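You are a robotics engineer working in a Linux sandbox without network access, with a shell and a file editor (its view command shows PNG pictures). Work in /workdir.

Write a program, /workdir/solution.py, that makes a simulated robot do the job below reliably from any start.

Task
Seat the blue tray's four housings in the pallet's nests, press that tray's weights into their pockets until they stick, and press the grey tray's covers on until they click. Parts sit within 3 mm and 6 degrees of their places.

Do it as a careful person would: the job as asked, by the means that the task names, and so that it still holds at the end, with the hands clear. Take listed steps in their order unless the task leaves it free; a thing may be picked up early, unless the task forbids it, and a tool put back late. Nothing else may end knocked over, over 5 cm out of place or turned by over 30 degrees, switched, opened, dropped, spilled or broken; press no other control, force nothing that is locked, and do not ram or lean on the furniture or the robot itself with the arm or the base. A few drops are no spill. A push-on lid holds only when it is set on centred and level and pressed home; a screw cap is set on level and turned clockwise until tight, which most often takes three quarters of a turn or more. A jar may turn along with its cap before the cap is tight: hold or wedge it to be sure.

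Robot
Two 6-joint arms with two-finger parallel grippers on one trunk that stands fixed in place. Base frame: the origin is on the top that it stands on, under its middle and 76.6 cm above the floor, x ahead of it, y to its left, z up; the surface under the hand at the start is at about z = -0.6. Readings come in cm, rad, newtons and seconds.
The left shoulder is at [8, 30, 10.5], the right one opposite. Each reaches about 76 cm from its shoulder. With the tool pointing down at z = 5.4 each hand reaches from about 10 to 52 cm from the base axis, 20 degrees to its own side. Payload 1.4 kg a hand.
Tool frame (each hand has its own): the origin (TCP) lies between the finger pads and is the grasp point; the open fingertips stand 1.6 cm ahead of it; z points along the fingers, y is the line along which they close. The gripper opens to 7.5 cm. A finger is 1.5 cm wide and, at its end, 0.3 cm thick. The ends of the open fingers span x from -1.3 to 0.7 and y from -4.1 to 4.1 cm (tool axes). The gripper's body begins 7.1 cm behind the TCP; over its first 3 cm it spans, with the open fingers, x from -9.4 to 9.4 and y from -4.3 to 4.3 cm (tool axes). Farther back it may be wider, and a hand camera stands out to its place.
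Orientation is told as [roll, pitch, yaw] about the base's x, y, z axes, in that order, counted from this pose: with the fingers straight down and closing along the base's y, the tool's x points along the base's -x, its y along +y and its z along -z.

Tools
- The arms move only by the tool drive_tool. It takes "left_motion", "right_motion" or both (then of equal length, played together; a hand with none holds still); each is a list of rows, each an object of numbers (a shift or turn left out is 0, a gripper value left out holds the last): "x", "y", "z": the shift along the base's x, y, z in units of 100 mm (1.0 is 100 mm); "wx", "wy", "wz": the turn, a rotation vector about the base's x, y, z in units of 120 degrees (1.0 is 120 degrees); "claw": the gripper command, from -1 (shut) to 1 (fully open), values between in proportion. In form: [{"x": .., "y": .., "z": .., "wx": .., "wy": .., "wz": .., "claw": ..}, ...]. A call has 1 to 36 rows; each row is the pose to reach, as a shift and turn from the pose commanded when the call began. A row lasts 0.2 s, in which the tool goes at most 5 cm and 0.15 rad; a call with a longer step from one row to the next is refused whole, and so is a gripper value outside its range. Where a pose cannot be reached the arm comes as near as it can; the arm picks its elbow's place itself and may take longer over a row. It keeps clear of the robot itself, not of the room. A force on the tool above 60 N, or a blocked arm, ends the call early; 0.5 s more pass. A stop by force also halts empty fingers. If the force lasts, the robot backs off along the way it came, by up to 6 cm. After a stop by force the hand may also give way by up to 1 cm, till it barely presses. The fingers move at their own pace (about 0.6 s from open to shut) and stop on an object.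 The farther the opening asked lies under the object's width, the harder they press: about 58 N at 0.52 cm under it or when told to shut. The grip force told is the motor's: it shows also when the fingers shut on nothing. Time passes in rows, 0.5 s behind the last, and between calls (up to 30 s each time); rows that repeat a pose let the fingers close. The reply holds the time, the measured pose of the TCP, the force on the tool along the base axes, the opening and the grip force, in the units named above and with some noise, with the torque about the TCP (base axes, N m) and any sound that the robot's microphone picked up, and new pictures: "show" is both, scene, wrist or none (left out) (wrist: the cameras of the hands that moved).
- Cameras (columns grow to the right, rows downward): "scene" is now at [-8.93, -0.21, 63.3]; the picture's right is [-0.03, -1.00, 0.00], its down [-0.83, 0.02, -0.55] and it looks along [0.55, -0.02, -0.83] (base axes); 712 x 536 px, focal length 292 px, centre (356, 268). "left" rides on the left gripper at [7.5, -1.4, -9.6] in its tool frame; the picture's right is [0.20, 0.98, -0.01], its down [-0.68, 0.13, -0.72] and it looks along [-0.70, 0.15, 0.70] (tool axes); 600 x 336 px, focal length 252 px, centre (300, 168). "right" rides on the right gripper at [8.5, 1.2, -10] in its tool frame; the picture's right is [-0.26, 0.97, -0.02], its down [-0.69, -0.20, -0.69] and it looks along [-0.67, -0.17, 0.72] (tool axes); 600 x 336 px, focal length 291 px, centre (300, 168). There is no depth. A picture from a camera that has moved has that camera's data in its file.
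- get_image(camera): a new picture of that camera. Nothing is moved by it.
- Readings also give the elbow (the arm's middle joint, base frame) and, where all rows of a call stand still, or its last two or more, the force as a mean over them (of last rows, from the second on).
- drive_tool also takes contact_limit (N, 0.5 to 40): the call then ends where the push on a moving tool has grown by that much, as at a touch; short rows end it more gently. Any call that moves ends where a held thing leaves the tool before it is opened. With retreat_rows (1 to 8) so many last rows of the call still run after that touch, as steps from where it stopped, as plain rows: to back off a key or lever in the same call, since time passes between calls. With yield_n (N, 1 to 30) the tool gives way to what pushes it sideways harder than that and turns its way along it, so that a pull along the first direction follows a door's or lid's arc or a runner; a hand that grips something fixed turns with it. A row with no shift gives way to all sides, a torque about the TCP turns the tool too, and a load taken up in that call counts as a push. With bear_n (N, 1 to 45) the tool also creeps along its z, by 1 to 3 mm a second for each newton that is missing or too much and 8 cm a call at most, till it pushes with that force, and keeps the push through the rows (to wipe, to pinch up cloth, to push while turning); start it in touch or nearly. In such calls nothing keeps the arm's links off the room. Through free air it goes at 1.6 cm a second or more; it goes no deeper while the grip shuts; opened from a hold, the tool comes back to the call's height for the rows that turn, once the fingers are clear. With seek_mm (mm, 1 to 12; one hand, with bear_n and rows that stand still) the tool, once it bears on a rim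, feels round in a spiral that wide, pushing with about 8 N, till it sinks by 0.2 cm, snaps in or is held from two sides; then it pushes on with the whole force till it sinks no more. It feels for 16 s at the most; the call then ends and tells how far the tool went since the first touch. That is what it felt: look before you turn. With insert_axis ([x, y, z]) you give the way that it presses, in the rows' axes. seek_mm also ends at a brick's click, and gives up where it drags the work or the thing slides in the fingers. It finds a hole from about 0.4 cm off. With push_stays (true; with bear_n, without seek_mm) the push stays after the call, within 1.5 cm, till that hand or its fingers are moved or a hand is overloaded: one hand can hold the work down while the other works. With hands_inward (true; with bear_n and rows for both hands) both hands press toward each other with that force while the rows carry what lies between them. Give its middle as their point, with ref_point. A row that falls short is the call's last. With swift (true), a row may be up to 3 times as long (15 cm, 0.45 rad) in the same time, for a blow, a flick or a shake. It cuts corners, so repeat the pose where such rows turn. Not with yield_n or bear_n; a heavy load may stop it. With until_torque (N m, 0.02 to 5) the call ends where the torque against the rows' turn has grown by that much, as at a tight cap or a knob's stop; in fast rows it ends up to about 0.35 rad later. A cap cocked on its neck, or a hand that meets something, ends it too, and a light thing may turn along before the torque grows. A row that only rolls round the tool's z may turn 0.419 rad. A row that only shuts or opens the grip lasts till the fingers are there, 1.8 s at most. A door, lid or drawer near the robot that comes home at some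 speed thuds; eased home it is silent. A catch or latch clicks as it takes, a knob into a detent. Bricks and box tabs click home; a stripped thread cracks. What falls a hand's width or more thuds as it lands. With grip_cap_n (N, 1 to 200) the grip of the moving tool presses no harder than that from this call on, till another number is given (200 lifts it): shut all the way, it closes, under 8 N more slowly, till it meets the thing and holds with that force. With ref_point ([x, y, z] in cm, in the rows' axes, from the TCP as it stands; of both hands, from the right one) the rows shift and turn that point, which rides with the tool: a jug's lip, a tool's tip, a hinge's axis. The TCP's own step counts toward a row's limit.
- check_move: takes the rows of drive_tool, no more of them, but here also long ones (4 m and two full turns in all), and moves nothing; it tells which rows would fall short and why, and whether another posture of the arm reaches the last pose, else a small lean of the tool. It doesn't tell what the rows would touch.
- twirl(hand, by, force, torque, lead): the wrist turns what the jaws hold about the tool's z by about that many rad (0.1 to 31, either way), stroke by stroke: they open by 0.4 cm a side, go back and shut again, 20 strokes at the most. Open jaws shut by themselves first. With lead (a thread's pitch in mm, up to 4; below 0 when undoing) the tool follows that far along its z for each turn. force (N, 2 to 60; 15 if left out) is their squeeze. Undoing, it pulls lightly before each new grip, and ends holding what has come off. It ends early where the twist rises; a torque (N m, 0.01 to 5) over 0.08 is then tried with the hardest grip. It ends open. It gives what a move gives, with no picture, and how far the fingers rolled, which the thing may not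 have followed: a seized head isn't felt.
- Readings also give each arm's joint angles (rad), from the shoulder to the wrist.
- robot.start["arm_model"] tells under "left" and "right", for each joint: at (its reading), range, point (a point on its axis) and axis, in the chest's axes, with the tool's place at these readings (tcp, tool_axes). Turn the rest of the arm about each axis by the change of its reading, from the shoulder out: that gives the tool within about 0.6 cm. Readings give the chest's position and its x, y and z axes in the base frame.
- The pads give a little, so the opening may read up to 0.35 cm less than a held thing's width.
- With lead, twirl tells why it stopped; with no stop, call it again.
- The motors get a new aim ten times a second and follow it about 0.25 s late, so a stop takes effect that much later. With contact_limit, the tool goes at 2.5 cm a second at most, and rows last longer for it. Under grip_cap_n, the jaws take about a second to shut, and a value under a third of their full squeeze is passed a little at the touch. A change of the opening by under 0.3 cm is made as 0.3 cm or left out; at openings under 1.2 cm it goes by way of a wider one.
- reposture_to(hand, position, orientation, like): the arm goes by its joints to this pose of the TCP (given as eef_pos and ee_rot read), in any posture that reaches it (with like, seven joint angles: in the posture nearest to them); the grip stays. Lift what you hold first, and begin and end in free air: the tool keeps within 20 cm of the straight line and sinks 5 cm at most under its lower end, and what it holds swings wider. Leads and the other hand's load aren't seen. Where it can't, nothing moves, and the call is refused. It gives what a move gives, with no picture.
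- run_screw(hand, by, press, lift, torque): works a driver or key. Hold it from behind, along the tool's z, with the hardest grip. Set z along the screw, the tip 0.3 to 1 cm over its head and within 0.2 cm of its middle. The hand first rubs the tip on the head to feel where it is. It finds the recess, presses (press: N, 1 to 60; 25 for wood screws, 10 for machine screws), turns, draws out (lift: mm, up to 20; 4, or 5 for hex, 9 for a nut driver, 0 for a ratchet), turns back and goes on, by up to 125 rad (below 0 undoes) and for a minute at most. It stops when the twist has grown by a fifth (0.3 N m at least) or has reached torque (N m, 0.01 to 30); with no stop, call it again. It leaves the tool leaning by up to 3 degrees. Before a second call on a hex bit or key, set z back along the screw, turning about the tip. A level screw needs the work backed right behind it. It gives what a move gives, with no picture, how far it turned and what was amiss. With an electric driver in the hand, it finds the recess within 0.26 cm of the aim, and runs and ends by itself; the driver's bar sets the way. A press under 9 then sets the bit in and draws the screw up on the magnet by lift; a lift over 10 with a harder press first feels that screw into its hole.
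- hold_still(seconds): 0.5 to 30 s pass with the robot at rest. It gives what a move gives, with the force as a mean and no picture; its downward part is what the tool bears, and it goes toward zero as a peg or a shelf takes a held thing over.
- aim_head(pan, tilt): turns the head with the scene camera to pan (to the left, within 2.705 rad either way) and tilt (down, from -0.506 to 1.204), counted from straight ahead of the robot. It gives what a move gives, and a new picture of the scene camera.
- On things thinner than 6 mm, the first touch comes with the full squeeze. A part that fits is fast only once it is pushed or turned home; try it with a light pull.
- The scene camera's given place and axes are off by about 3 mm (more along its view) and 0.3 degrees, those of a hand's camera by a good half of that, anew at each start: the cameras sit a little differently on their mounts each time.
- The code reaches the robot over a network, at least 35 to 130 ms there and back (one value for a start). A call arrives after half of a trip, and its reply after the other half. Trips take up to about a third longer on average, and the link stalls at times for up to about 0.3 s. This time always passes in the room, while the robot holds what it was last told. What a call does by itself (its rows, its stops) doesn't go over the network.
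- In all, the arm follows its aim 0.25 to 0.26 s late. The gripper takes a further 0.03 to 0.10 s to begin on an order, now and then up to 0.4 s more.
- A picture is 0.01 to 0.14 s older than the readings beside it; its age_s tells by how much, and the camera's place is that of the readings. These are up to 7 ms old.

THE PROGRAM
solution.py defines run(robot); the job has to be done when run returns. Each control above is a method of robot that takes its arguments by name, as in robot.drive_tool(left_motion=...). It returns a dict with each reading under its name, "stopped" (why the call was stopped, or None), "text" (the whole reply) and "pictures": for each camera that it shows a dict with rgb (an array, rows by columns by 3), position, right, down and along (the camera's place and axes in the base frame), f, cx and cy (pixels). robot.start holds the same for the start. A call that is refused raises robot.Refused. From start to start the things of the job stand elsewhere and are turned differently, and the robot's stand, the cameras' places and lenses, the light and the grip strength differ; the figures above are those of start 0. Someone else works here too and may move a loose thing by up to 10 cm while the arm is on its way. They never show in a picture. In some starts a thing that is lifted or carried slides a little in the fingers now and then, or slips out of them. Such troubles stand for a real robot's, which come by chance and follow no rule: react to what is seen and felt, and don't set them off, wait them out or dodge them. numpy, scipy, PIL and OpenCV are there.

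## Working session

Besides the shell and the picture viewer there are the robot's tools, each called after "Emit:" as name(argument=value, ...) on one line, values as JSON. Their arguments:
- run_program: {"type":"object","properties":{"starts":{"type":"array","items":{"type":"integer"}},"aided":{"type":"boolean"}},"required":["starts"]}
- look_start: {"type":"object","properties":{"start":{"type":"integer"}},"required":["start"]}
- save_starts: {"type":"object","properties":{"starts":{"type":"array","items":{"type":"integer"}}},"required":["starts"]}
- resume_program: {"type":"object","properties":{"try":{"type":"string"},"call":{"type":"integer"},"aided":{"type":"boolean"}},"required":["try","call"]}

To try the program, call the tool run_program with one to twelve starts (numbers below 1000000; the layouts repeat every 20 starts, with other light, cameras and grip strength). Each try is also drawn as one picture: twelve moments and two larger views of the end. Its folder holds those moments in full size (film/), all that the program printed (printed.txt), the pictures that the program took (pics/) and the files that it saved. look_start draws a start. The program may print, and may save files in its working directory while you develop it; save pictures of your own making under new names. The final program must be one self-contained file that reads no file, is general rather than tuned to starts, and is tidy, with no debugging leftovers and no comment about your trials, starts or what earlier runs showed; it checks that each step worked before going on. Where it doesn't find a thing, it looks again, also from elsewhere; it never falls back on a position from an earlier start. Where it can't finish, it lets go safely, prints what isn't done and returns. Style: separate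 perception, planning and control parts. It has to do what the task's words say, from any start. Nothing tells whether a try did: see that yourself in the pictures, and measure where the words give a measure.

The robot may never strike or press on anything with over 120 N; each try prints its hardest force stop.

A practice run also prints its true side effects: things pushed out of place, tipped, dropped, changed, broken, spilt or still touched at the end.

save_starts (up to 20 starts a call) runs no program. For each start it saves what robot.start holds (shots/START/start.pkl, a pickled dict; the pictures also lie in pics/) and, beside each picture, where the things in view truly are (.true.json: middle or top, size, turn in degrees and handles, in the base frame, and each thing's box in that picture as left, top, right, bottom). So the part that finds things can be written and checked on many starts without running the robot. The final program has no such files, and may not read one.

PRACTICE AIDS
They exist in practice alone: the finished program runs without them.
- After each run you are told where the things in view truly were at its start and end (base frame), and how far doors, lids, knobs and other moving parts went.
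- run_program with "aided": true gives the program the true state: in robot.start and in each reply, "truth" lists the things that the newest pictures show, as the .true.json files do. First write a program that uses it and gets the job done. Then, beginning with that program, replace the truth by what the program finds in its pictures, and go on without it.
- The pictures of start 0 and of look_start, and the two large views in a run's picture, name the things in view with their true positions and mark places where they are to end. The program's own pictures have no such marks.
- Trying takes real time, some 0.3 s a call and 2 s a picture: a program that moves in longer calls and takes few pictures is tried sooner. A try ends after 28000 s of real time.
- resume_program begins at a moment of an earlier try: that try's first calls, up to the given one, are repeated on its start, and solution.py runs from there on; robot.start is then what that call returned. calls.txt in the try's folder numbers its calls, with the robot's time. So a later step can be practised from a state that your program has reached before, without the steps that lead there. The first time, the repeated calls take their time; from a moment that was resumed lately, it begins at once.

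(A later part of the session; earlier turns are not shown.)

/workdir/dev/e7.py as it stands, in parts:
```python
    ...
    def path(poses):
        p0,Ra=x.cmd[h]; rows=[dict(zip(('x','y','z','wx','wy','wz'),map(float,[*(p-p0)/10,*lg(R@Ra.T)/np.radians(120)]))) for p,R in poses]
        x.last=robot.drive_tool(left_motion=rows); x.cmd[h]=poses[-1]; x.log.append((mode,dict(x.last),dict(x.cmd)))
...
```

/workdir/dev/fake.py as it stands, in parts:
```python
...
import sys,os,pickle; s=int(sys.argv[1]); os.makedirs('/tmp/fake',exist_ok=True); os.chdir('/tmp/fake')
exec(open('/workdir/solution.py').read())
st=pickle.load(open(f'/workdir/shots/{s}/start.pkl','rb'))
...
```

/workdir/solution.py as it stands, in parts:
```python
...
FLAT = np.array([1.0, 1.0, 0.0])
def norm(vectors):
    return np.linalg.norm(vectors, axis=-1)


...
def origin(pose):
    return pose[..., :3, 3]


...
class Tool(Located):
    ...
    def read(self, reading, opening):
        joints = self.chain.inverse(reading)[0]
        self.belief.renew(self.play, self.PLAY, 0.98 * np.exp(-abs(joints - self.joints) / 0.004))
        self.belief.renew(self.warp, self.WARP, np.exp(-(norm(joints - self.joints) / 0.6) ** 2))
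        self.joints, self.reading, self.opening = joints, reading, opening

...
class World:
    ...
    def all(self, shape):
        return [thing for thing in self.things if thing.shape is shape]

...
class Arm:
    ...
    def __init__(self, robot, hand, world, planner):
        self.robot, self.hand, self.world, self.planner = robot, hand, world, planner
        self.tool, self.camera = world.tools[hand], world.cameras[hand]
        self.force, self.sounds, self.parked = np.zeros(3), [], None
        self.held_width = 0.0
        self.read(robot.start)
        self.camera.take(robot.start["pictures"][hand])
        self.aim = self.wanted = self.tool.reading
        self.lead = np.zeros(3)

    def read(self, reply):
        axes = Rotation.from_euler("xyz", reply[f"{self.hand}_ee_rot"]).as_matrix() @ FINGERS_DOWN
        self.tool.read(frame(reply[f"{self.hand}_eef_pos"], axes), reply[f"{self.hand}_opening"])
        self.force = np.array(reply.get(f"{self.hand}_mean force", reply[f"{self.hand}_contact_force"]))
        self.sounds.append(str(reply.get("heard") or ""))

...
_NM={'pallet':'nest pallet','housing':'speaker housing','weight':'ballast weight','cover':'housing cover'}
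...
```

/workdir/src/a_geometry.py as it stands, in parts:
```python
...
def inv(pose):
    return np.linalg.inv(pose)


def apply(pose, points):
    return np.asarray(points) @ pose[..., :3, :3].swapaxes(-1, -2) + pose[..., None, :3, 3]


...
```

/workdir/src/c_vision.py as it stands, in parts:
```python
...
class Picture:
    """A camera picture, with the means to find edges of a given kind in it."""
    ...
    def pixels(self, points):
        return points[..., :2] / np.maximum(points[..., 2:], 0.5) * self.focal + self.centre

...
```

Emit:
run_program(starts=[9,11,12,13,15,16,17,3], aided=true)

```text
start 9: the program ran to its end; ended at 439 s after 249 calls; force stops 0; side effects: none; picture: runs/017_start9/film.png
truly, at the start (base frame, cm): nest pallet middle [33.4, 7.2, 0.9], turned -80.0 degrees; speaker housing middle [26.0, 26.1, 2.2], turned 139.0 degrees; speaker housing middle [23.4, 39.9, 2.2], turned -16.0 degrees; speaker housing middle [37.5, 27.1, 2.2], turned 36.0 degrees; speaker housing middle [36.5, 41.1, 2.2], turned -177.0 degrees; ballast weight middle [48.7, 27.1, 1.5], turned 12.0 degrees; housing cover middle [41.6, -9.9, 0.9], turned 160.0 degrees; ballast weight middle [48.3, 31.9, 1.5], turned -9.0 degrees; housing cover middle [42.6, -21.0, 0.9], turned -168.0 degrees; ballast weight middle [48.3, 37.2, 1.5], turned -10.0 degrees; housing cover middle [27.7, -12.2, 0.9], turned -158.0 degrees; ballast weight middle [47.3, 42.2, 1.5], turned 179.0 degrees; housing cover middle [28.8, -23.3, 0.9], turned -50.0 degrees; steel weight middle [39.4, -36.9, 1.2], turned -1.0 degrees; housing tray middle [35.4, 33.6, 0.6], turned 95.0 degrees; steel weight middle [39.2, -40.1, 0.9], turned -50.0 degrees
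truly, at the end (base frame, cm): nest pallet middle [33.4, 7.2, 0.9], turned -80.0 degrees; speaker housing middle [28.2, 1.0, 2.6], turned -171.0 degrees; speaker housing middle [26.4, 11.2, 2.6], turned 9.0 degrees; speaker housing middle [40.4, 3.2, 2.6], turned 12.0 degrees; speaker housing middle [38.6, 13.4, 2.6], turned -170.0 degrees; ballast weight middle [44.7, 22.6, 0.7], turned 5.0 degrees; housing cover middle [29.5, -11.2, 0.9], turned -146.0 degrees; ballast weight middle [39.8, 34.7, 0.7], turned -16.0 degrees; housing cover middle [40.5, -9.0, 1.0], turned -109.0 degrees; ballast weight middle [43.1, 24.9, 0.7], turned 4.0 degrees; housing cover middle [38.4, 8.4, 5.2], turned -28.0 degrees; ballast weight middle [30.1, 2.3, 3.6], turned -134.0 degrees; housing cover middle [31.7, -6.4, 3.2], turned -4.0 degrees; steel weight middle [31.7, -47.2, 1.2], turned -59.0 degrees; steel weight middle [33.9, -51.8, 0.9], turned 19.0 degrees; steel weight middle [31.6, -43.8, 0.9], turned 6.0 degrees
Not done: 4 weight(s), 4 cover(s)
real 504 cpu 41

start 11: the program ran to its end; ended at 400 s after 259 calls; force stops 0; side effects: none; picture: runs/017_start11/film.png
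truly, at the start (base frame, cm): nest pallet middle [25.9, -9.3, 0.5], turned -90.0 degrees; speaker housing middle [24.2, 12.3, 1.8], turned -43.0 degrees; speaker housing middle [26.3, 23.1, 1.8], turned -15.0 degrees; speaker housing middle [37.2, 9.9, 1.8], turned -161.0 degrees; speaker housing middle [37.5, 21.7, 1.8], turned 92.0 degrees; ballast weight middle [47.3, 7.1, 1.1], turned 167.0 degrees; housing cover middle [31.8, -31.1, 0.5], turned -57.0 degrees; ballast weight middle [47.6, 11.6, 1.1], turned 159.0 degrees; housing cover middle [30.6, -41.5, 0.5], turned -16.0 degrees; ballast weight middle [48.4, 17.0, 1.1], turned 0.0 degrees; housing cover middle [19.7, -29.7, 0.5], turned 178.0 degrees; ballast weight middle [48.9, 21.6, 1.1], turned 179.0 degrees; housing cover middle [18.2, -39.4, 0.5], turned -11.0 degrees; mobile phone middle [39.8, 32.0, 0.1], turned -95.0 degrees; leaflet middle [51.5, -22.4, 12.5], turned -96.0 degrees; work board middle [41.5, 25.3, -0.6], turned -96.0 degrees
truly, at the end (base frame, cm): nest pallet middle [25.9, -9.3, 0.5], turned -90.0 degrees; speaker housing middle [32.0, -14.5, 2.2], turned -178.0 degrees; speaker housing middle [19.8, -4.0, 2.2], turned -2.0 degrees; speaker housing middle [19.7, -14.5, 2.2], turned -180.0 degrees; speaker housing middle [37.5, 21.9, 1.8], turned 93.0 degrees; ballast weight middle [41.4, 7.8, 0.3], turned 161.0 degrees; housing cover middle [34.5, -23.7, 1.1], turned -31.0 degrees; ballast weight middle [32.0, -8.1, 2.0], turned 169.0 degrees; housing cover middle [30.6, -41.5, 0.5], turned -16.0 degrees; ballast weight middle [47.5, 15.0, 1.1], turned -10.0 degrees; housing cover middle [19.7, -29.7, 0.5], turned 178.0 degrees; ballast weight middle [40.5, 1.2, 0.3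], turned 175.0 degrees; housing cover middle [18.2, -39.4, 0.5], turned -11.0 degrees; steel weight middle [17.6, -57.1, 1.1], turned 24.0 degrees; steel weight middle [16.5, -56.1, 0.8], turned 36.0 degrees; steel weight middle [21.3, -57.2, 1.2], turned 32.0 degrees
truly, parts that move: kitchen scale tare button slides from 0 (shut) to 2 (open) mm: -0 at the start, -0 to -0 on the way, -0 at the end
Not done: 1 housing(s), 4 weight(s), 4 cover(s)
real 464 cpu 36

start 12: the program ran to its end; ended at 372 s after 224 calls; force stops 0; side effects: none; picture: runs/017_start12/film.png
truly, at the start (base frame, cm): nest pallet middle [29.8, 1.5, 1.0], turned -83.0 degrees; speaker housing middle [24.5, 20.5, 2.3], turned 7.0 degrees; speaker housing middle [23.5, 33.6, 2.3], turned 23.0 degrees; speaker housing middle [37.6, 22.9, 2.3], turned -32.0 degrees; speaker housing middle [36.5, 34.3, 2.3], turned -164.0 degrees; ballast weight middle [46.8, 20.7, 1.5], turned 176.0 degrees; housing cover middle [39.6, -17.3, 1.0], turned 152.0 degrees; ballast weight middle [45.6, 25.8, 1.5], turned -1.0 degrees; housing cover middle [41.3, -29.6, 1.0], turned -161.0 degrees; ballast weight middle [46.3, 31.2, 1.5], turned 3.0 degrees; housing cover middle [27.5, -18.4, 1.0], turned -130.0 degrees; ballast weight middle [45.1, 36.7, 1.5], turned -1.0 degrees; housing cover middle [28.8, -30.1, 1.0], turned 60.0 degrees; housing tray middle [33.1, 27.7, 0.7], turned 93.0 degrees; work board middle [36.3, 38.3, -0.1], turned -84.0 degrees; cover tray middle [33.4, -23.6, 0.1], turned -84.0 degrees
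truly, at the end (base frame, cm): nest pallet middle [29.8, 1.5, 1.0], turned -83.0 degrees; speaker housing middle [23.1, 23.9, 2.3], turned 6.0 degrees; speaker housing middle [23.1, 6.0, 2.7], turned 6.0 degrees; speaker housing middle [36.6, -2.9, 2.7], turned 7.0 degrees; speaker housing middle [35.4, 7.4, 2.7], turned -174.0 degrees; ballast weight middle [43.9, 16.4, 0.7], turned 174.0 degrees; housing cover middle [39.9, -14.5, 1.2], turned 158.0 degrees; ballast weight middle [40.8, 14.5, -0.1], turned 2.0 degrees; housing cover middle [43.2, -19.8, 1.5], turned -158.0 degrees; ballast weight middle [44.2, 25.3, 1.3], turned 1.0 degrees; housing cover middle [36.0, 3.9, 5.0], turned -166.0 degrees; ballast weight middle [44.1, 11.0, 0.7], turned -92.0 degrees; housing cover middle [39.0, -4.0, 5.0], turned 23.0 degrees; steel weight middle [30.1, -53.3, 1.2], turned -58.0 degrees; steel weight middle [29.9, -49.9, 1.0], turned 7.0 degrees; steel weight middle [29.6, -46.5, 1.2], turned 49.0 degrees
truly, parts that move: kitchen scale tare button slides from 0 (shut) to 2 (open) mm: -0 at the start, -0 to -0 on the way, -0 at the end
Not done: 1 housing(s), 4 weight(s), 4 cover(s)
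real 435 cpu 36

start 13: the program ran to its end; ended at 394 s after 237 calls; force stops 0; side effects: none; picture: runs/017_start13/film.png
truly, at the start (base frame, cm): nest pallet middle [33.0, 7.0, 0.6], turned -91.0 degrees; speaker housing middle [26.9, 30.1, 1.9], turned -17.0 degrees; speaker housing middle [27.7, 40.6, 1.9], turned 170.0 degrees; speaker housing middle [41.3, 27.7, 1.9], turned 176.0 degrees; speaker housing middle [41.5, 39.7, 1.9], turned 15.0 degrees; ballast weight middle [50.8, 24.8, 1.1], turned -2.0 degrees; housing cover middle [38.4, -12.8, 0.6], turned -112.0 degrees; ballast weight middle [50.8, 29.7, 1.1], turned -163.0 degrees; housing cover middle [36.7, -23.7, 0.6], turned 10.0 degrees; ballast weight middle [51.4, 35.5, 1.1], turned -11.0 degrees; housing cover middle [25.0, -11.3, 0.6], turned 32.0 degrees; housing cover middle [23.4, -22.4, 0.6], turned -161.0 degrees; housing tray middle [38.1, 33.5, 0.3], turned 87.0 degrees; steel weight middle [32.4, -36.9, 0.9], turned -8.0 degrees; steel weight middle [39.9, -41.1, 1.3], turned -128.0 degrees; steel weight middle [37.7, -41.0, 0.9], turned -78.0 degrees
truly, at the end (base frame, cm): nest pallet middle [33.0, 7.0, 0.6], turned -91.0 degrees; speaker housing middle [26.7, 1.9, 2.3], turned -2.0 degrees; speaker housing middle [26.9, 12.3, 2.3], turned -179.0 degrees; speaker housing middle [39.2, 1.7, 2.3], turned 178.0 degrees; speaker housing middle [39.2, 12.1, 2.3], turned 0.0 degrees; ballast weight middle [41.1, 11.2, 3.2], turned -35.0 degrees; housing cover middle [28.7, -11.6, 1.4], turned -131.0 degrees; housing cover middle [38.2, -16.5, 0.6], turned 42.0 degrees; ballast weight middle [46.1, 19.2, -0.3], turned -6.0 degrees; housing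 cover middle [29.8, -7.6, 0.7], turned 29.0 degrees; ballast weight middle [46.6, 14.6, 0.9], turned -52.0 degrees; housing cover middle [26.3, -18.4, 1.1], turned -164.0 degrees; steel weight middle [25.2, -53.5, 1.4], turned -48.0 degrees; steel weight middle [26.4, -51.0, 1.7], turned 82.0 degrees; steel weight middle [24.8, -50.9, 0.6], turned 11.0 degrees; steel weight middle [26.3, -51.4, 1.2], turned 131.0 degrees
truly, parts that move: kitchen scale tare button slides from 0 (shut) to 2 (open) mm: -0 at the start, -0 to -0 on the way, -0 at the end
Not done: 4 weight(s), 4 cover(s)
real 464 cpu 42

start 15: the program ran to its end; ended at 166 s after 89 calls; force stops 0; side effects: none; picture: runs/017_start15/film.png
truly, at the start (base frame, cm): nest pallet middle [33.9, 5.6, 0.7], turned -86.0 degrees; speaker housing middle [26.4, 27.2, 2.0], turned 5.0 degrees; speaker housing middle [23.6, 38.9, 2.0], turned -148.0 degrees; speaker housing middle [39.1, 27.7, 2.0], turned 178.0 degrees; speaker housing middle [36.8, 38.5, 2.0], turned 64.0 degrees; ballast weight middle [49.1, 27.3, 1.2], turned -178.0 degrees; housing cover middle [41.5, -12.9, 0.7], turned 34.0 degrees; ballast weight middle [48.5, 33.0, 1.2], turned 2.0 degrees; housing cover middle [42.8, -24.1, 0.7], turned -173.0 degrees; ballast weight middle [47.9, 38.0, 1.2], turned 9.0 degrees; housing cover middle [28.8, -12.7, 0.7], turned -150.0 degrees; ballast weight middle [47.0, 43.0, 1.2], turned 176.0 degrees; housing cover middle [31.0, -24.4, 0.7], turned 110.0 degrees; housing tray middle [35.8, 33.3, 0.4], turned 98.0 degrees; steel weight middle [40.2, -37.4, 1.0], turned 1.0 degrees; steel weight middle [40.0, -40.6, 0.7], turned -48.0 degrees
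truly, at the end (base frame, cm): nest pallet middle [33.9, 5.6, 0.7], turned -86.0 degrees; speaker housing middle [28.1, 17.1, 2.5], turned -2.0 degrees; speaker housing middle [28.9, 31.0, 2.0], turned -157.0 degrees; speaker housing middle [31.1, 3.4, 3.7], turned -177.0 degrees; speaker housing middle [39.0, 34.9, 2.0], turned 56.0 degrees; ballast weight middle [49.1, 27.3, 1.2], turned -178.0 degrees; housing cover middle [41.5, -12.9, 0.7], turned 34.0 degrees; ballast weight middle [48.5, 33.0, 1.2], turned 2.0 degrees; housing cover middle [42.8, -24.1, 0.7], turned -173.0 degrees; ballast weight middle [47.9, 38.0, 1.2], turned 9.0 degrees; housing cover middle [28.8, -12.7, 0.7], turned -150.0 degrees; ballast weight middle [47.0, 42.9, 1.2], turned 176.0 degrees; housing cover middle [31.0, -24.4, 0.7], turned 110.0 degrees; steel weight middle [32.7, -47.9, 0.9], turned -58.0 degrees; steel weight middle [32.4, -44.4, 0.7], turned 7.0 degrees; steel weight middle [34.9, -52.4, 0.7], turned 20.0 degrees
truly, parts that move: kitchen scale tare button slides from 0 (shut) to 2 (open) mm: -0 at the start, -0 to -0 on the way, -0 at the end
Not done: 4 housing(s), 4 weight(s), 4 cover(s)
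real 185 cpu 14

start 16: the program ran to its end; ended at 153 s after 86 calls; force stops 0; side effects: none; picture: runs/017_start16/film.png
truly, at the start (base frame, cm): nest pallet middle [32.1, 4.9, 0.4], turned -86.0 degrees; speaker housing middle [25.6, 23.7, 1.7], turned 12.0 degrees; speaker housing middle [23.8, 36.6, 1.7], turned 58.0 degrees; speaker housing middle [37.5, 26.4, 1.7], turned 142.0 degrees; speaker housing middle [40.0, 37.2, 1.7], turned 48.0 degrees; ballast weight middle [48.2, 23.7, 1.0], turned -3.0 degrees; housing cover middle [37.2, -13.4, 0.4], turned -157.0 degrees; ballast weight middle [48.9, 28.5, 1.0], turned 179.0 degrees; housing cover middle [39.5, -24.7, 0.4], turned -67.0 degrees; ballast weight middle [48.8, 34.3, 1.0], turned -174.0 degrees; housing cover middle [25.6, -12.7, 0.5], turned 38.0 degrees; ballast weight middle [48.6, 39.6, 1.0], turned 9.0 degrees; housing cover middle [26.4, -23.9, 0.4], turned 7.0 degrees; housing tray middle [35.5, 31.2, 0.1], turned 90.0 degrees; steel weight middle [33.6, -39.3, 0.7], turned -5.0 degrees; work board middle [40.5, 41.6, -0.7], turned -90.0 degrees
truly, at the end (base frame, cm): nest pallet middle [32.1, 4.9, 0.4], turned -86.0 degrees; speaker housing middle [26.2, -0.8, 2.1], turned 4.0 degrees; speaker housing middle [27.9, 23.8, 1.7], turned 19.0 degrees; speaker housing middle [37.5, 25.2, 1.7], turned 124.0 degrees; speaker housing middle [43.6, 31.6, 1.8], turned 102.0 degrees; ballast weight middle [48.2, 23.7, 1.0], turned -3.0 degrees; housing cover middle [37.2, -13.4, 0.4], turned -157.0 degrees; ballast weight middle [51.7, 28.1, 0.7], turned 161.0 degrees; housing cover middle [39.5, -24.7, 0.4], turned -67.0 degrees; ballast weight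 middle [55.1, 36.1, -0.2], turned -138.0 degrees; housing cover middle [25.6, -12.7, 0.5], turned 38.0 degrees; ballast weight middle [48.6, 39.6, 1.0], turned 9.0 degrees; housing cover middle [26.4, -23.9, 0.4], turned 7.0 degrees; steel weight middle [25.1, -49.0, 0.7], turned -64.0 degrees; steel weight middle [28.5, -53.8, 1.6], turned 85.0 degrees; steel weight middle [26.8, -53.8, 0.4], turned 14.0 degrees
truly, parts that move: kitchen scale tare button slides from 0 (shut) to 2 (open) mm: -0 at the start, -0 to -0 on the way, -0 at the end
Not done: 3 housing(s), 4 weight(s), 4 cover(s)
real 174 cpu 15

start 17: the program ran to its end; ended at 387 s after 237 calls; force stops 0; side effects: none; picture: runs/017_start17/film.png
truly, at the start (base frame, cm): nest pallet middle [32.7, 1.1, 0.4], turned -89.0 degrees; speaker housing middle [24.6, 21.3, 1.7], turned 28.0 degrees; speaker housing middle [25.0, 31.4, 1.7], turned -162.0 degrees; speaker housing middle [39.3, 21.3, 1.7], turned 116.0 degrees; speaker housing middle [37.2, 33.3, 1.7], turned -163.0 degrees; ballast weight middle [48.0, 19.2, 1.0], turned -4.0 degrees; housing cover middle [36.8, -17.7, 0.4], turned -92.0 degrees; ballast weight middle [47.5, 24.6, 1.0], turned 7.0 degrees; housing cover middle [38.3, -28.8, 0.4], turned -168.0 degrees; ballast weight middle [47.4, 29.5, 1.0], turned 13.0 degrees; housing cover middle [22.0, -16.4, 0.5], turned 177.0 degrees; ballast weight middle [48.0, 34.3, 1.0], turned -166.0 degrees; housing cover middle [23.8, -30.3, 0.4], turned -8.0 degrees; housing tray middle [34.8, 26.8, 0.1], turned 90.0 degrees; work board middle [40.5, 36.9, -0.7], turned -89.0 degrees; cover tray middle [30.8, -24.1, -0.4], turned -82.0 degrees
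truly, at the end (base frame, cm): nest pallet middle [32.7, 1.1, 0.4], turned -89.0 degrees; speaker housing middle [39.0, -4.0, 2.1], turned 2.0 degrees; speaker housing middle [26.3, 6.2, 2.1], turned 180.0 degrees; speaker housing middle [26.6, -4.2, 2.1], turned -180.0 degrees; speaker housing middle [38.8, 6.5, 2.1], turned -179.0 degrees; ballast weight middle [48.3, 11.4, -0.6], turned -69.0 degrees; housing cover middle [39.5, -4.8, 4.6], turned -9.0 degrees; ballast weight middle [35.9, 14.6, 0.3], turned -54.0 degrees; housing cover middle [41.8, -18.6, 0.5], turned -118.0 degrees; ballast weight middle [35.5, 12.4, 0.5], turned -6.0 degrees; housing cover middle [24.7, -11.7, 2.7], turned -176.0 degrees; ballast weight middle [48.4, 29.1, 1.0], turned -170.0 degrees; housing cover middle [25.1, -26.3, 0.4], turned -8.0 degrees; steel weight middle [26.4, -53.9, 0.7], turned -63.0 degrees; steel weight middle [26.5, -50.5, 0.4], turned 2.0 degrees; steel weight middle [27.7, -48.0, 1.1], turned 31.0 degrees
Not done: 4 weight(s), 4 cover(s)
real 468 cpu 40

start 3: the program ran to its end; ended at 424 s after 250 calls; force stops 0; side effects: none; picture: runs/017_start3/film.png
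truly, at the start (base frame, cm): nest pallet middle [27.9, -22.9, 1.0], turned -94.0 degrees; speaker housing middle [24.7, 1.2, 2.3], turned -67.0 degrees; speaker housing middle [24.5, 12.1, 2.3], turned -6.0 degrees; speaker housing middle [37.7, -3.3, 2.3], turned 145.0 degrees; speaker housing middle [39.1, 8.2, 2.3], turned -166.0 degrees; ballast weight middle [46.9, -5.9, 1.6], turned 170.0 degrees; housing cover middle [32.8, -41.8, 1.0], turned -82.0 degrees; ballast weight middle [47.9, -0.5, 1.6], turned -3.0 degrees; housing cover middle [31.8, -53.0, 1.0], turned 178.0 degrees; ballast weight middle [48.5, 5.3, 1.6], turned 171.0 degrees; housing cover middle [18.7, -40.0, 1.0], turned 13.0 degrees; ballast weight middle [48.5, 9.8, 1.6], turned 165.0 degrees; housing cover middle [19.4, -50.8, 1.0], turned -5.0 degrees; leaflet middle [51.7, -34.3, 13.0], turned -96.0 degrees; mobile phone middle [39.3, 20.0, 0.6], turned -95.0 degrees; work board middle [41.1, 13.3, -0.1], turned -96.0 degrees
truly, at the end (base frame, cm): nest pallet middle [27.9, -22.9, 1.0], turned -94.0 degrees; speaker housing middle [21.3, -27.6, 2.7], turned 176.0 degrees; speaker housing middle [34.5, -18.2, 2.7], turned -5.0 degrees; speaker housing middle [33.7, -28.5, 2.7], turned 175.0 degrees; speaker housing middle [22.1, -17.2, 2.7], turned 178.0 degrees; ballast weight middle [41.1, -11.3, 0.8], turned 168.0 degrees; housing cover middle [33.4, -39.7, 1.1], turned -73.0 degrees; ballast weight middle [44.3, -5.2, 1.2], turned -4.0 degrees; housing cover middle [36.5, -37.7, 2.1], turned -179.0 degrees; ballast weight middle [39.0, -8.3, 0.4], turned 175.0 degrees; housing cover middle [23.5, -39.6, 1.2], turned 11.0 degrees; ballast weight middle [36.0, 3.7, 0.8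], turned 128.0 degrees; housing cover middle [27.3, -35.2, 3.4], turned 85.0 degrees; cover tray middle [25.5, -46.7, 0.2], turned -96.0 degrees; kitchen scale middle [34.4, 52.4, 0.6], turned -84.0 degrees; steel weight middle [25.8, -66.4, 1.3], turned -11.0 degrees
truly, parts that move: kitchen scale tare button slides from 0 (shut) to 2 (open) mm: -0 at the start, -0 to -0 on the way, -0 at the end
Not done: 4 weight(s), 4 cover(s)
real 503 cpu 44
```

```bash
cd /workdir && export OMP_NUM_THREADS=1; grep -c . runs/017_start*/out.txt; grep -h PRINT runs/017_start*/out.txt; ls runs/017_start9; cat > dev/drops.py <<'E'
import sys,os,pickle,glob
exec(open('/workdir/solution.py').read())
def load():
    if os.path.exists('/workdir/dev/dropset.pkl'): return pickle.load(open('/workdir/dev/dropset.pkl','rb'))
    out=[]
    for d in sorted(glob.glob('/workdir/runs/*/drops.pkl')):
        L=pickle.load(open(d.replace('drops','log'),'rb')); L=[x for x in L if not isinstance(x[2],str)]
        for k,D in enumerate(pickle.load(open(d,'rb'))):
            D['name']=d.split('/')[-2]+f':{k}'
            D['pics']=[L[n][2]['pictures'][c] for n,c,_,_ in D['views']]
            D['truth']=[L[n][2]['truth'] for n,c,_,_ in D['views']]
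            D['first']=next(x[2]['pictures']['scene'] for x in L[1:] if 'scene' in (x[2].get('pictures') or {}))
            out.append(D)
    pickle.dump(out,open('/workdir/dev/dropset.pkl','wb')); return out
E
python3 - <<'E'
exec(open('/workdir/dev/drops.py').read())
DS=load(); print(len(DS)); print(DS[0]['truth'][0][:3])
known={}
for i,D in enumerate(DS):
    run=D['name'].split(':')[0]; K=known.setdefault(run,[])
    T={}
    for tr in D['truth']:
        for x in tr:
            if x['name']==_NM[D['shape']]: T[tuple(np.round(x['centre'],0))]=x
    C=[x for x in T.values() if all(norm((np.array(x['centre'])-origin(p))*FLAT)>.8 for n,p in D['things'] if n==D['shape']) and all(norm(np.array(x['centre'])-k)>.3 for k in K)]
    K+= [np.array(x['centre']) for x in C]
    print(i,D['name'],D['shape'],D['last'],[(np.round(np.array(x['centre'])-origin(D['table']),1).tolist(),x['yaw'],x['tilt']) for x in C])
E
```

```text
runs/017_start11/out.txt:361
runs/017_start12/out.txt:323
runs/017_start13/out.txt:348
runs/017_start15/out.txt:119
runs/017_start16/out.txt:131
runs/017_start17/out.txt:346
runs/017_start3/out.txt:358
runs/017_start9/out.txt:359
PRINT Setback the left arm didn't arrive (out of reach)
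PRINT Setback the fingers missed a cover
PRINT Setback the fingers missed a cover
PRINT Setback the fingers missed a cover
PRINT Not done: 1 housing(s), 4 weight(s), 4 cover(s)
PRINT real 464 cpu 36
PRINT Setback a housing isn't where it was seen
PRINT Not done: 1 housing(s), 4 weight(s), 4 cover(s)
PRINT real 435 cpu 36
PRINT Not done: 4 weight(s), 4 cover(s)
PRINT real 464 cpu 42
PRINT Not done: 4 housing(s), 4 weight(s), 4 cover(s)
PRINT real 185 cpu 14
PRINT Setback a housing isn't where it was seen
PRINT Not done: 3 housing(s), 4 weight(s), 4 cover(s)
PRINT real 174 cpu 15
PRINT Setback a cover isn't where it was seen
PRINT Not done: 4 weight(s), 4 cover(s)
PRINT real 468 cpu 40
PRINT Not done: 4 weight(s), 4 cover(s)
PRINT real 503 cpu 44
PRINT Not done: 4 weight(s), 4 cover(s)
PRINT real 504 cpu 41
calls.txt
drops.pkl
film
film.png
log.pkl
out.txt
ov
pics
printed.txt
solution.py
49
[{'name': 'nest pallet', 'centre': [25.9, -9.3, 0.5], 'size': [21.0, 25.0, 2.6], 'yaw': -90.0, 'tilt': 0, 'foot_top_z': [-0.8, 1.8]}, {'name': 'speaker housing', 'centre': [32.0, -14.5, 2.2], 'size': [10.6, 8.5, 3.6], 'yaw': -178.0, 'tilt': 0, 'foot_top_z': [0.4, 4.0]}, {'name': 'speaker housing', 'centre': [19.8, -4.0, 2.2], 'size': [10.6, 8.5, 3.6], 'yaw': -2.0, 'tilt': 0, 'foot_top_z': [0.4, 4.0]}]
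0 017_start11:0 weight [38.16 -2.01  6.16] [([47.0, 13.9, 2.3], -7.0, 16), ([40.5, 1.2, 1.3], 175.0, 15)]
1 017_start11:1 weight [ 28.57 -10.78   5.56] [([32.0, -8.1, 2.9], 169.0, 0), ([47.5, 14.7, 2.0], -10.0, 0)]
2 017_start11:2 weight [37.87  7.85  5.2 ] [([41.4, 7.8, 1.3], 161.0, 0), ([47.5, 15.0, 2.1], -10.0, 0)]
3 017_start11:3 cover [ 34.17 -21.86   6.59] [([34.5, -23.7, 2.0], -31.0, 12)]
4 017_start12:0 weight [39.64 12.37  6.54] [([40.8, 14.5, 0.3], 2.0, 0)]
5 017_start12:1 weight [43.16 22.51  6.33] [([44.2, 25.4, 1.7], 1.0, 17)]
6 017_start12:2 weight [39.76  2.97  6.88] [([44.1, 11.0, 1.1], -92.0, 133)]
7 017_start12:3 weight [42.9  13.7   6.66] [([43.9, 16.4, 1.1], 174.0, 34)]
8 017_start12:4 cover [35.64  8.27  8.45] [([41.3, -29.6, 1.5], -161.0, 0), ([36.0, 3.9, 5.5], -166.0, 0)]
9 017_start12:5 cover [ 39.83 -11.4    7.51] [([40.0, -14.5, 1.7], 158.0, 3)]
10 017_start12:6 cover [38.05  0.65  8.31] [([39.0, -4.0, 5.5], 23.0, 0)]
11 017_start12:7 cover [ 44.23 -16.24   7.52] [([43.2, -19.8, 2.0], -158.0, 8)]
12 017_start13:0 weight [41.12  7.5   7.05] [([41.2, 11.2, 3.8], -36.0, 24)]
13 017_start13:1 weight [42.55  9.9   6.56] [([46.4, 15.0, 1.1], 153.0, 22)]
14 017_start13:2 weight [45.57 15.54  6.69] [([46.1, 19.2, 0.3], -6.0, 10)]
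15 017_start13:3 weight [43.47 10.56  6.73] [([46.6, 14.6, 1.5], -52.0, 22)]
16 017_start13:4 cover [31.14 -6.04  7.1 ] [([29.8, -7.7, 1.3], 29.0, 2)]
17 017_start13:5 cover [ 24.68 -11.94   6.63] [([28.7, -11.6, 2.0], -131.0, 15)]
18 017_start13:6 cover [ 27.97 -14.87   7.22] [([26.4, -18.4, 1.7], -164.0, 8)]
19 017_start13:7 cover [ 38.02 -15.16   6.9 ] [([38.2, -16.5, 1.2], 42.0, 0)]
20 017_start15:0 housing [27.34 10.46  9.05] [([28.1, 17.1, 3.1], -2.0, 41)]
21 017_start15:1 housing [28.15  0.23  9.24] [([31.1, 3.4, 4.3], -177.0, 0)]
22 017_start15:2 housing [30.49 26.89  8.82] [([28.9, 31.0, 2.6], -157.0, 0)]
23 017_start15:3 housing [40.51 30.28  7.28] [([39.0, 34.9, 2.6], 56.0, 0)]
24 017_start16:0 housing [28.24 26.87  8.77] [([28.2, 23.8, 2.8], 19.0, 0), ([38.0, 26.6, 2.8], 139.0, 0)]
25 017_start16:1 housing [41.51 26.11  8.88] [([27.9, 23.8, 2.8], 19.0, 0), ([37.5, 25.2, 2.8], 124.0, 0), ([43.6, 31.6, 2.9], 102.0, 1)]
26 017_start17:0 weight [34.06 10.79  6.12] [([48.0, 19.2, 2.0], -4.0, 0), ([35.9, 14.7, 1.3], -55.0, 159), ([47.4, 29.5, 2.0], 13.0, 0), ([48.0, 34.2, 2.0], -166.0, 0)]
27 017_start17:1 weight [28.92  8.39  6.04] [([35.5, 12.5, 1.5], -7.0, 173)]
28 017_start17:2 weight [47.38 26.59  5.86] [([48.3, 29.4, 2.0], -169.0, 0)]
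29 017_start17:3 weight [44.5   4.79  6.19] [([48.3, 11.4, 0.4], -69.0, 180), ([48.4, 29.1, 2.0], -170.0, 0)]
30 017_start17:4 cover [38.79 -3.06  8.07] [([39.5, -4.8, 5.6], -9.0, 8), ([38.3, -28.8, 1.4], -168.0, 0)]
31 017_start17:5 cover [25.74 -7.95  7.03] [([24.7, -11.7, 3.7], -177.0, 34), ([25.1, -26.3, 1.4], -8.0, 0)]
32 017_start17:6 cover [ 42.46 -15.88   6.92] [([41.8, -18.6, 1.5], -118.0, 2)]
33 017_start3:0 weight [ 40.13 -13.69   6.41] [([41.1, -11.3, 1.2], 168.0, 90)]
34 017_start3:1 weight [33.38  2.74  4.5 ] [([36.0, 3.5, 1.1], 128.0, 0)]
35 017_start3:2 weight [ 35.37 -10.2    6.96] [([39.0, -8.5, 1.2], 175.0, 25)]
36 017_start3:3 weight [41.59 -7.68  6.77] [([44.3, -5.2, 1.6], -4.0, 12), ([39.0, -8.3, 0.8], 175.0, 0)]
37 017_start3:4 cover [ 34.08 -38.15   7.12] [([33.4, -39.6, 1.5], -73.0, 1)]
38 017_start3:5 cover [ 27.3  -37.06   7.67] [([23.7, -39.4, 1.7], 10.0, 4)]
39 017_start3:6 cover [ 38.62 -34.05   7.64] [([36.4, -37.7, 2.5], 179.0, 13)]
40 017_start3:7 cover [ 28.44 -33.17   7.69] [([23.5, -39.6, 1.6], 11.0, 2), ([27.3, -35.2, 3.8], 85.0, 21)]
41 017_start9:0 weight [42.99 23.32  6.37] [([45.1, 27.7, 1.9], -13.0, 22)]
42 017_start9:1 weight [40.36 15.59  6.69] [([44.7, 22.7, 1.2], 5.0, 30), ([39.8, 34.7, 1.1], -16.0, 0)]
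43 017_start9:2 weight [40.67 21.45  6.76] [([43.1, 24.9, 1.1], 4.0, 0)]
44 017_start9:3 weight [27.91  1.12  6.91] [([30.1, 2.3, 4.0], -135.0, 27)]
45 017_start9:4 cover [38.2   9.72  8.39] [([38.4, 8.4, 5.6], -28.0, 3)]
46 017_start9:5 cover [ 27.58 -12.26   6.86] [([29.5, -11.2, 1.3], -146.0, 0)]
47 017_start9:6 cover [40.38 -6.51  7.48] [([40.5, -9.0, 1.5], -109.0, 1)]
48 017_start9:7 cover [29.81 -1.46  8.29] [([31.7, -6.4, 3.7], -4.0, 26)]
```

```bash
cd /workdir && grep -n -B12 -A3 "didn't arrive" runs/017_start11/out.txt | cut -c1-260; grep -n -B22 -A1 "missed a cover" runs/017_start11/out.txt | head -40 | cut -c1-220
```

```text
167-  #102 t170 pick.settle.steer l2 [48.52 17.07  3.59] e [ 0.14 -0.03  0.19] F [3 0 0] o 3.1
168-  #103 LOOK W9:60/1.00/0 W6:60/1.00/0 W7:54/1.00/0 W8:50/1.00/0
169-       W6 err [ 0.31 -0.1  -0.24] yaw -0.0 tilt 0.2/0 W7 err [ 0.34 -0.13 -0.21] yaw -0.4 tilt 0.2/0 W9 err [ 0.26 -0.1  -0.24] yaw 0.1 tilt 0.3/0
170-  #104 t172 close_on.settle.steer l3 [48.3  17.13  2.54] e [-0.04  0.02  0.2 ] F [0 0 2] o 3.1
171-  #105 t173 close_on.settle.steer l2 [48.28 17.16  2.41] e [-0.06  0.05  0.07] F [1 0 2] o 3.1
172-  #106 t174 close_on.settle.steer l2 [48.28 17.12  2.39] e [-0.06  0.01  0.05] F [-6  2  2] o 3.1
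173-  #107 t175 pick.close_on.grip l3 [48.3  17.21  2.37] e [-0.04  0.1   0.03] F [-6  2  1] o 2.08
174-  #108 t176 pick.rise.steer l3 [48.27 17.29  3.5 ] e [-0.04  0.08 -0.37] F [ 0  0 -2] o 2.08
175-  #109 LOOK W9:26/0.69/0 W6:60/1.00/1 W7:56/1.00/1 W8:56/1.00/0
176-       W6 err [ 0.32 -0.11 -0.24] yaw -0.0 tilt 0.2/0 W7 err [ 0.24 -0.03 -0.21] yaw 0.6 tilt 0.1/0 W9 err [ 0.25 -0.03 -0.11] yaw 0.3 tilt 0.8/1 inhand [-0.04  0.02  0.01  0.37  0.1   0.03]
177-  #110 t179 run.run._assemble l11 [44.78  8.16  7.32] e [-3.53 -9.05  3.45] F [0 0 0] o 0.0 stopped in row 6 (left hand): the held thing left the tool; the commanded pose is now the measured one
178-  #111 t181 _assemble.face.travel l18 [50.1  14.99  9.83] e [ 7.88  2.28 -3.2 ] F [-6  2 -2] o 7.49 left hand out of reach, approached as far as the arm can: row 6 (row 6: joint 4 at its end (1 is at the shoulder); short by 0.9 cm and 0.0 rad)
179:PRINT Setback the left arm didn't arrive (out of reach)
180-> transfer left W7 [ 19.86 -14.78   2.31]
181-  #112 t183 g.pick.travel l6 [48.3  21.6   5.72] e [-0.44 -0.07 -0.4 ] F [ 6 -1  1] o 3.07
182-  #113 LOOK W7:60/1.00/0 W6:52/0.80/2 W8:25/1.00/10
249-  #168 t275 _assemble.face.travel l9 [34.09 10.35 13.61] e [-0.21 -0.24 -0.17] F [-3  1 -2] o 7.49
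250-  #169 LOOK P0:178/0.81/1 H2:67/0.69/4 H4:87/1.00/0
251-  #170 t279 _assemble.face.travel l13 [33.94  5.85 13.73] e [-0.35 -0.11 -0.18] F [ 3 -1  1] o 7.49
252-  #171 LOOK H2:57/0.94/3
253-  #172 t284 _assemble.face.travel l23 [38.39 12.24 13.27] e [-0.42 -0.21 -0.24] F [ 4 -3  2] o 7.49
254-  #173 LOOK P0:224/0.91/1 H4:120/0.93/0 C10:68/0.68/0
255-  #174 t291 _assemble.park.travel l27 [18.78 52.28 14.67] e [-0.47  0.01 -0.07] F [1 2 1] o 7.49
256-  #175 LOOK P0:301/0.88/0 C11:128/0.95/0 C13:128/0.71/0 C10:128/0.88/0 C12:128/0.88/0 H3:71/0.82/1 H5:71/0.94/1 H4:75/0.81/0 H2:80/0.82/1
257-> transfer right C11 [20.01 -4.25  4.09]
258-  #176 t297 g.pick.travel r16 [ 19.72 -30.17   6.2 ] e [-0.13 -0.26  0.02] F [2 0 0] o 3.2
259-  #177 LOOK C11:114/0.96/1 C12:128/0.98/0 H5:100/1.00/1 C13:75/0.99/0 P0:107/0.75/1 C10:45/0.98/0
260-       C11 err [ 0.1  -0.41 -0.2 ] yaw -0.0 tilt 0.2/0
261-  #178 t298 pick.settle.steer r4 [ 19.56 -30.18   5.68] e [-0.34 -0.32  2.15] F [16  3 20] o 3.2 right hand out of reach, approached as far as the arm can: row 2 (row 2: the arm would meet the robot's body; short by 
262-  #179 LOOK C11:108/0.98/3 C12:128/0.98/0 C13:76/0.99/0 H5:95/1.00/2 P0:96/0.79/0
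263-       C11 err [ 0.1  -0.41 -0.2 ] yaw -0.0 tilt 0.2/0
264-  #180 t300 pick.close_on.grip r3 [ 19.55 -30.19   5.67] e [-0.35 -0.33  2.14] F [17  4 19] o 0.0
265-  #181 t301 pick.close_on.grip r3 [ 19.55 -30.21   5.67] e [-0.35 -0.35  2.14] F [17  4 19] o 3.2
266-  #182 t303 pick.close_on.grip r3 [ 19.55 -30.21   5.66] e [-0.35 -0.35  2.13] F [17  4 19] o 0.0
267-  #183 t304 pick.close_on.grip r3 [ 19.54 -30.21   5.66] e [-0.36 -0.35  2.13] F [18  4 19] o 3.2
268-  #184 t306 pick.close_on.grip r3 [ 19.54 -30.21   5.65] e [-0.36 -0.35  2.12] F [18  4 19] o 0.0
269-  #185 t307 pick.close_on.grip r3 [ 19.53 -30.21   5.65] e [-0.37 -0.35  2.12] F [17  4 19] o 3.2
270-  #186 t308 pick.rise.steer r3 [ 20.12 -30.09   6.6 ] e [ 0.58  0.13 -0.7 ] F [-1  0 -1] o 3.2
271:PRINT Setback the fingers missed a cover
272-> transfer right C10 [ 32.31 -14.89   4.1 ]
--
285-  #196 t323 _assemble.face.travel r8 [ 30.92 -22.07  13.76] e [ 0.64  0.36 -0.68] F [2 1 1] o 7.49
286-  #197 LOOK P0:185/0.77/1 H4:106/0.86/1 C12:65/0.97/0
287-  #198 t327 _assemble.face.travel r13 [ 33.9  -25.27  13.66] e [ 0.74  0.29 -0.55] F [3 1 1] o 7.49
288-  #199 LOOK P0:183/0.90/0 H5:97/1.00/1 H4:82/0.85/1
289-  #200 t332 _assemble.face.travel r23 [ 32.56 -18.13  13.65] e [ 0.5   0.43 -0.64] F [3 0 1] o 7.49
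290-  #201 LOOK C11:128/0.98/0 H4:73/0.97/1 C13:128/0.98/0
291-       H4 err [ 0.3  -0.38 -0.13] yaw -0.4 tilt 0.2/0
292-  #202 t336 _assemble.park.travel r14 [ 20.06 -50.42  14.2 ] e [ 0.6   0.25 -0.61] F [ 1 -3  1] o 7.49
293-  #203 LOOK P0:303/0.87/0 C11:128/0.94/0 C13:128/0.72/0 C12:128/0.88/0 H3:71/0.82/1 H5:71/0.93/1 H4:75/0.85/0 H2:80/0.91/2
294-> transfer right C11 [20.03 -4.25  4.13]
295-  #204 t342 g.pick.travel r16 [ 20.19 -29.65   5.99] e [ 0.38  0.26 -0.22] F [15  4 15] o 3.2
296-  #205 LOOK C11:108/1.00/1 C12:128/0.98/0 H5:99/1.00/0 C13:66/1.00/0 P0:102/0.73/0
297-       C11 err [ 0.09 -0.41 -0.19] yaw 0.0 tilt 0.1/0
298-  #206 LOOK C11:108/0.99/0 C12:128/0.98/0 H5:98/0.98/0 C13:66/1.00/0 P0:102/0.73/0
299-       C11 err [ 0.09 -0.41 -0.19] yaw 0.0 tilt 0.2/0
```

```bash
cd /workdir && export OMP_NUM_THREADS=1; cat >> dev/drops.py <<'E'
def targets(DS):
    known={}
    for i,D in enumerate(DS):
        K=known.setdefault(D['name'].split(':')[0],[]); T={}
        for tr in D['truth']:
            for x in tr:
                if x['name']==_NM[D['shape']]: T[tuple(np.round(x['centre'],0))]=x
        C=[x for x in T.values() if all(norm((np.array(x['centre'])-origin(p))*FLAT)>1.3 for n,p in D['things'] if n==D['shape']) and all(norm(np.array(x['centre'])-np.array(k['centre']))>.45 for k in K)]
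        D['earlier']=list(K); K+=C
        D['target']=min(C or T.values(),key=lambda x:norm((x['centre']-D['last'])*FLAT))
    return DS
def crop(D,v,r,size=220):
    P=Picture(D['pics'][v]); c=apply(inv(D['views'][v][2]),[D['target']['centre']])[0]; u=P.pixels(c); s=size/(2*r*P.focal/c[2])
    M=np.array([[s,0,size/2-s*u[0]],[0,s,size/2-s*u[1]]]); return cv2.warpAffine(np.asarray(D['pics'][v]['rgb'],np.uint8),M,(size,size),flags=cv2.INTER_CUBIC),M
E
python3 - <<'E'
exec(open('/workdir/dev/drops.py').read())
DS=targets(load()); tiles=[]
for i,D in enumerate(DS):
    if D['shape']=='weight':
        im=np.hstack([crop(D,v,6,200)[0] for v in (0,1)]); cv2.putText(im,str(i),(4,16),0,.55,(255,0,0),2); tiles.append(im)
while len(tiles)%4: tiles.append(0*im)
cv2.imwrite('v/a.png',np.vstack([np.hstack(tiles[i:i+4]) for i in range(0,len(tiles),4)])[...,::-1])
E
```

```text
(no output)
```

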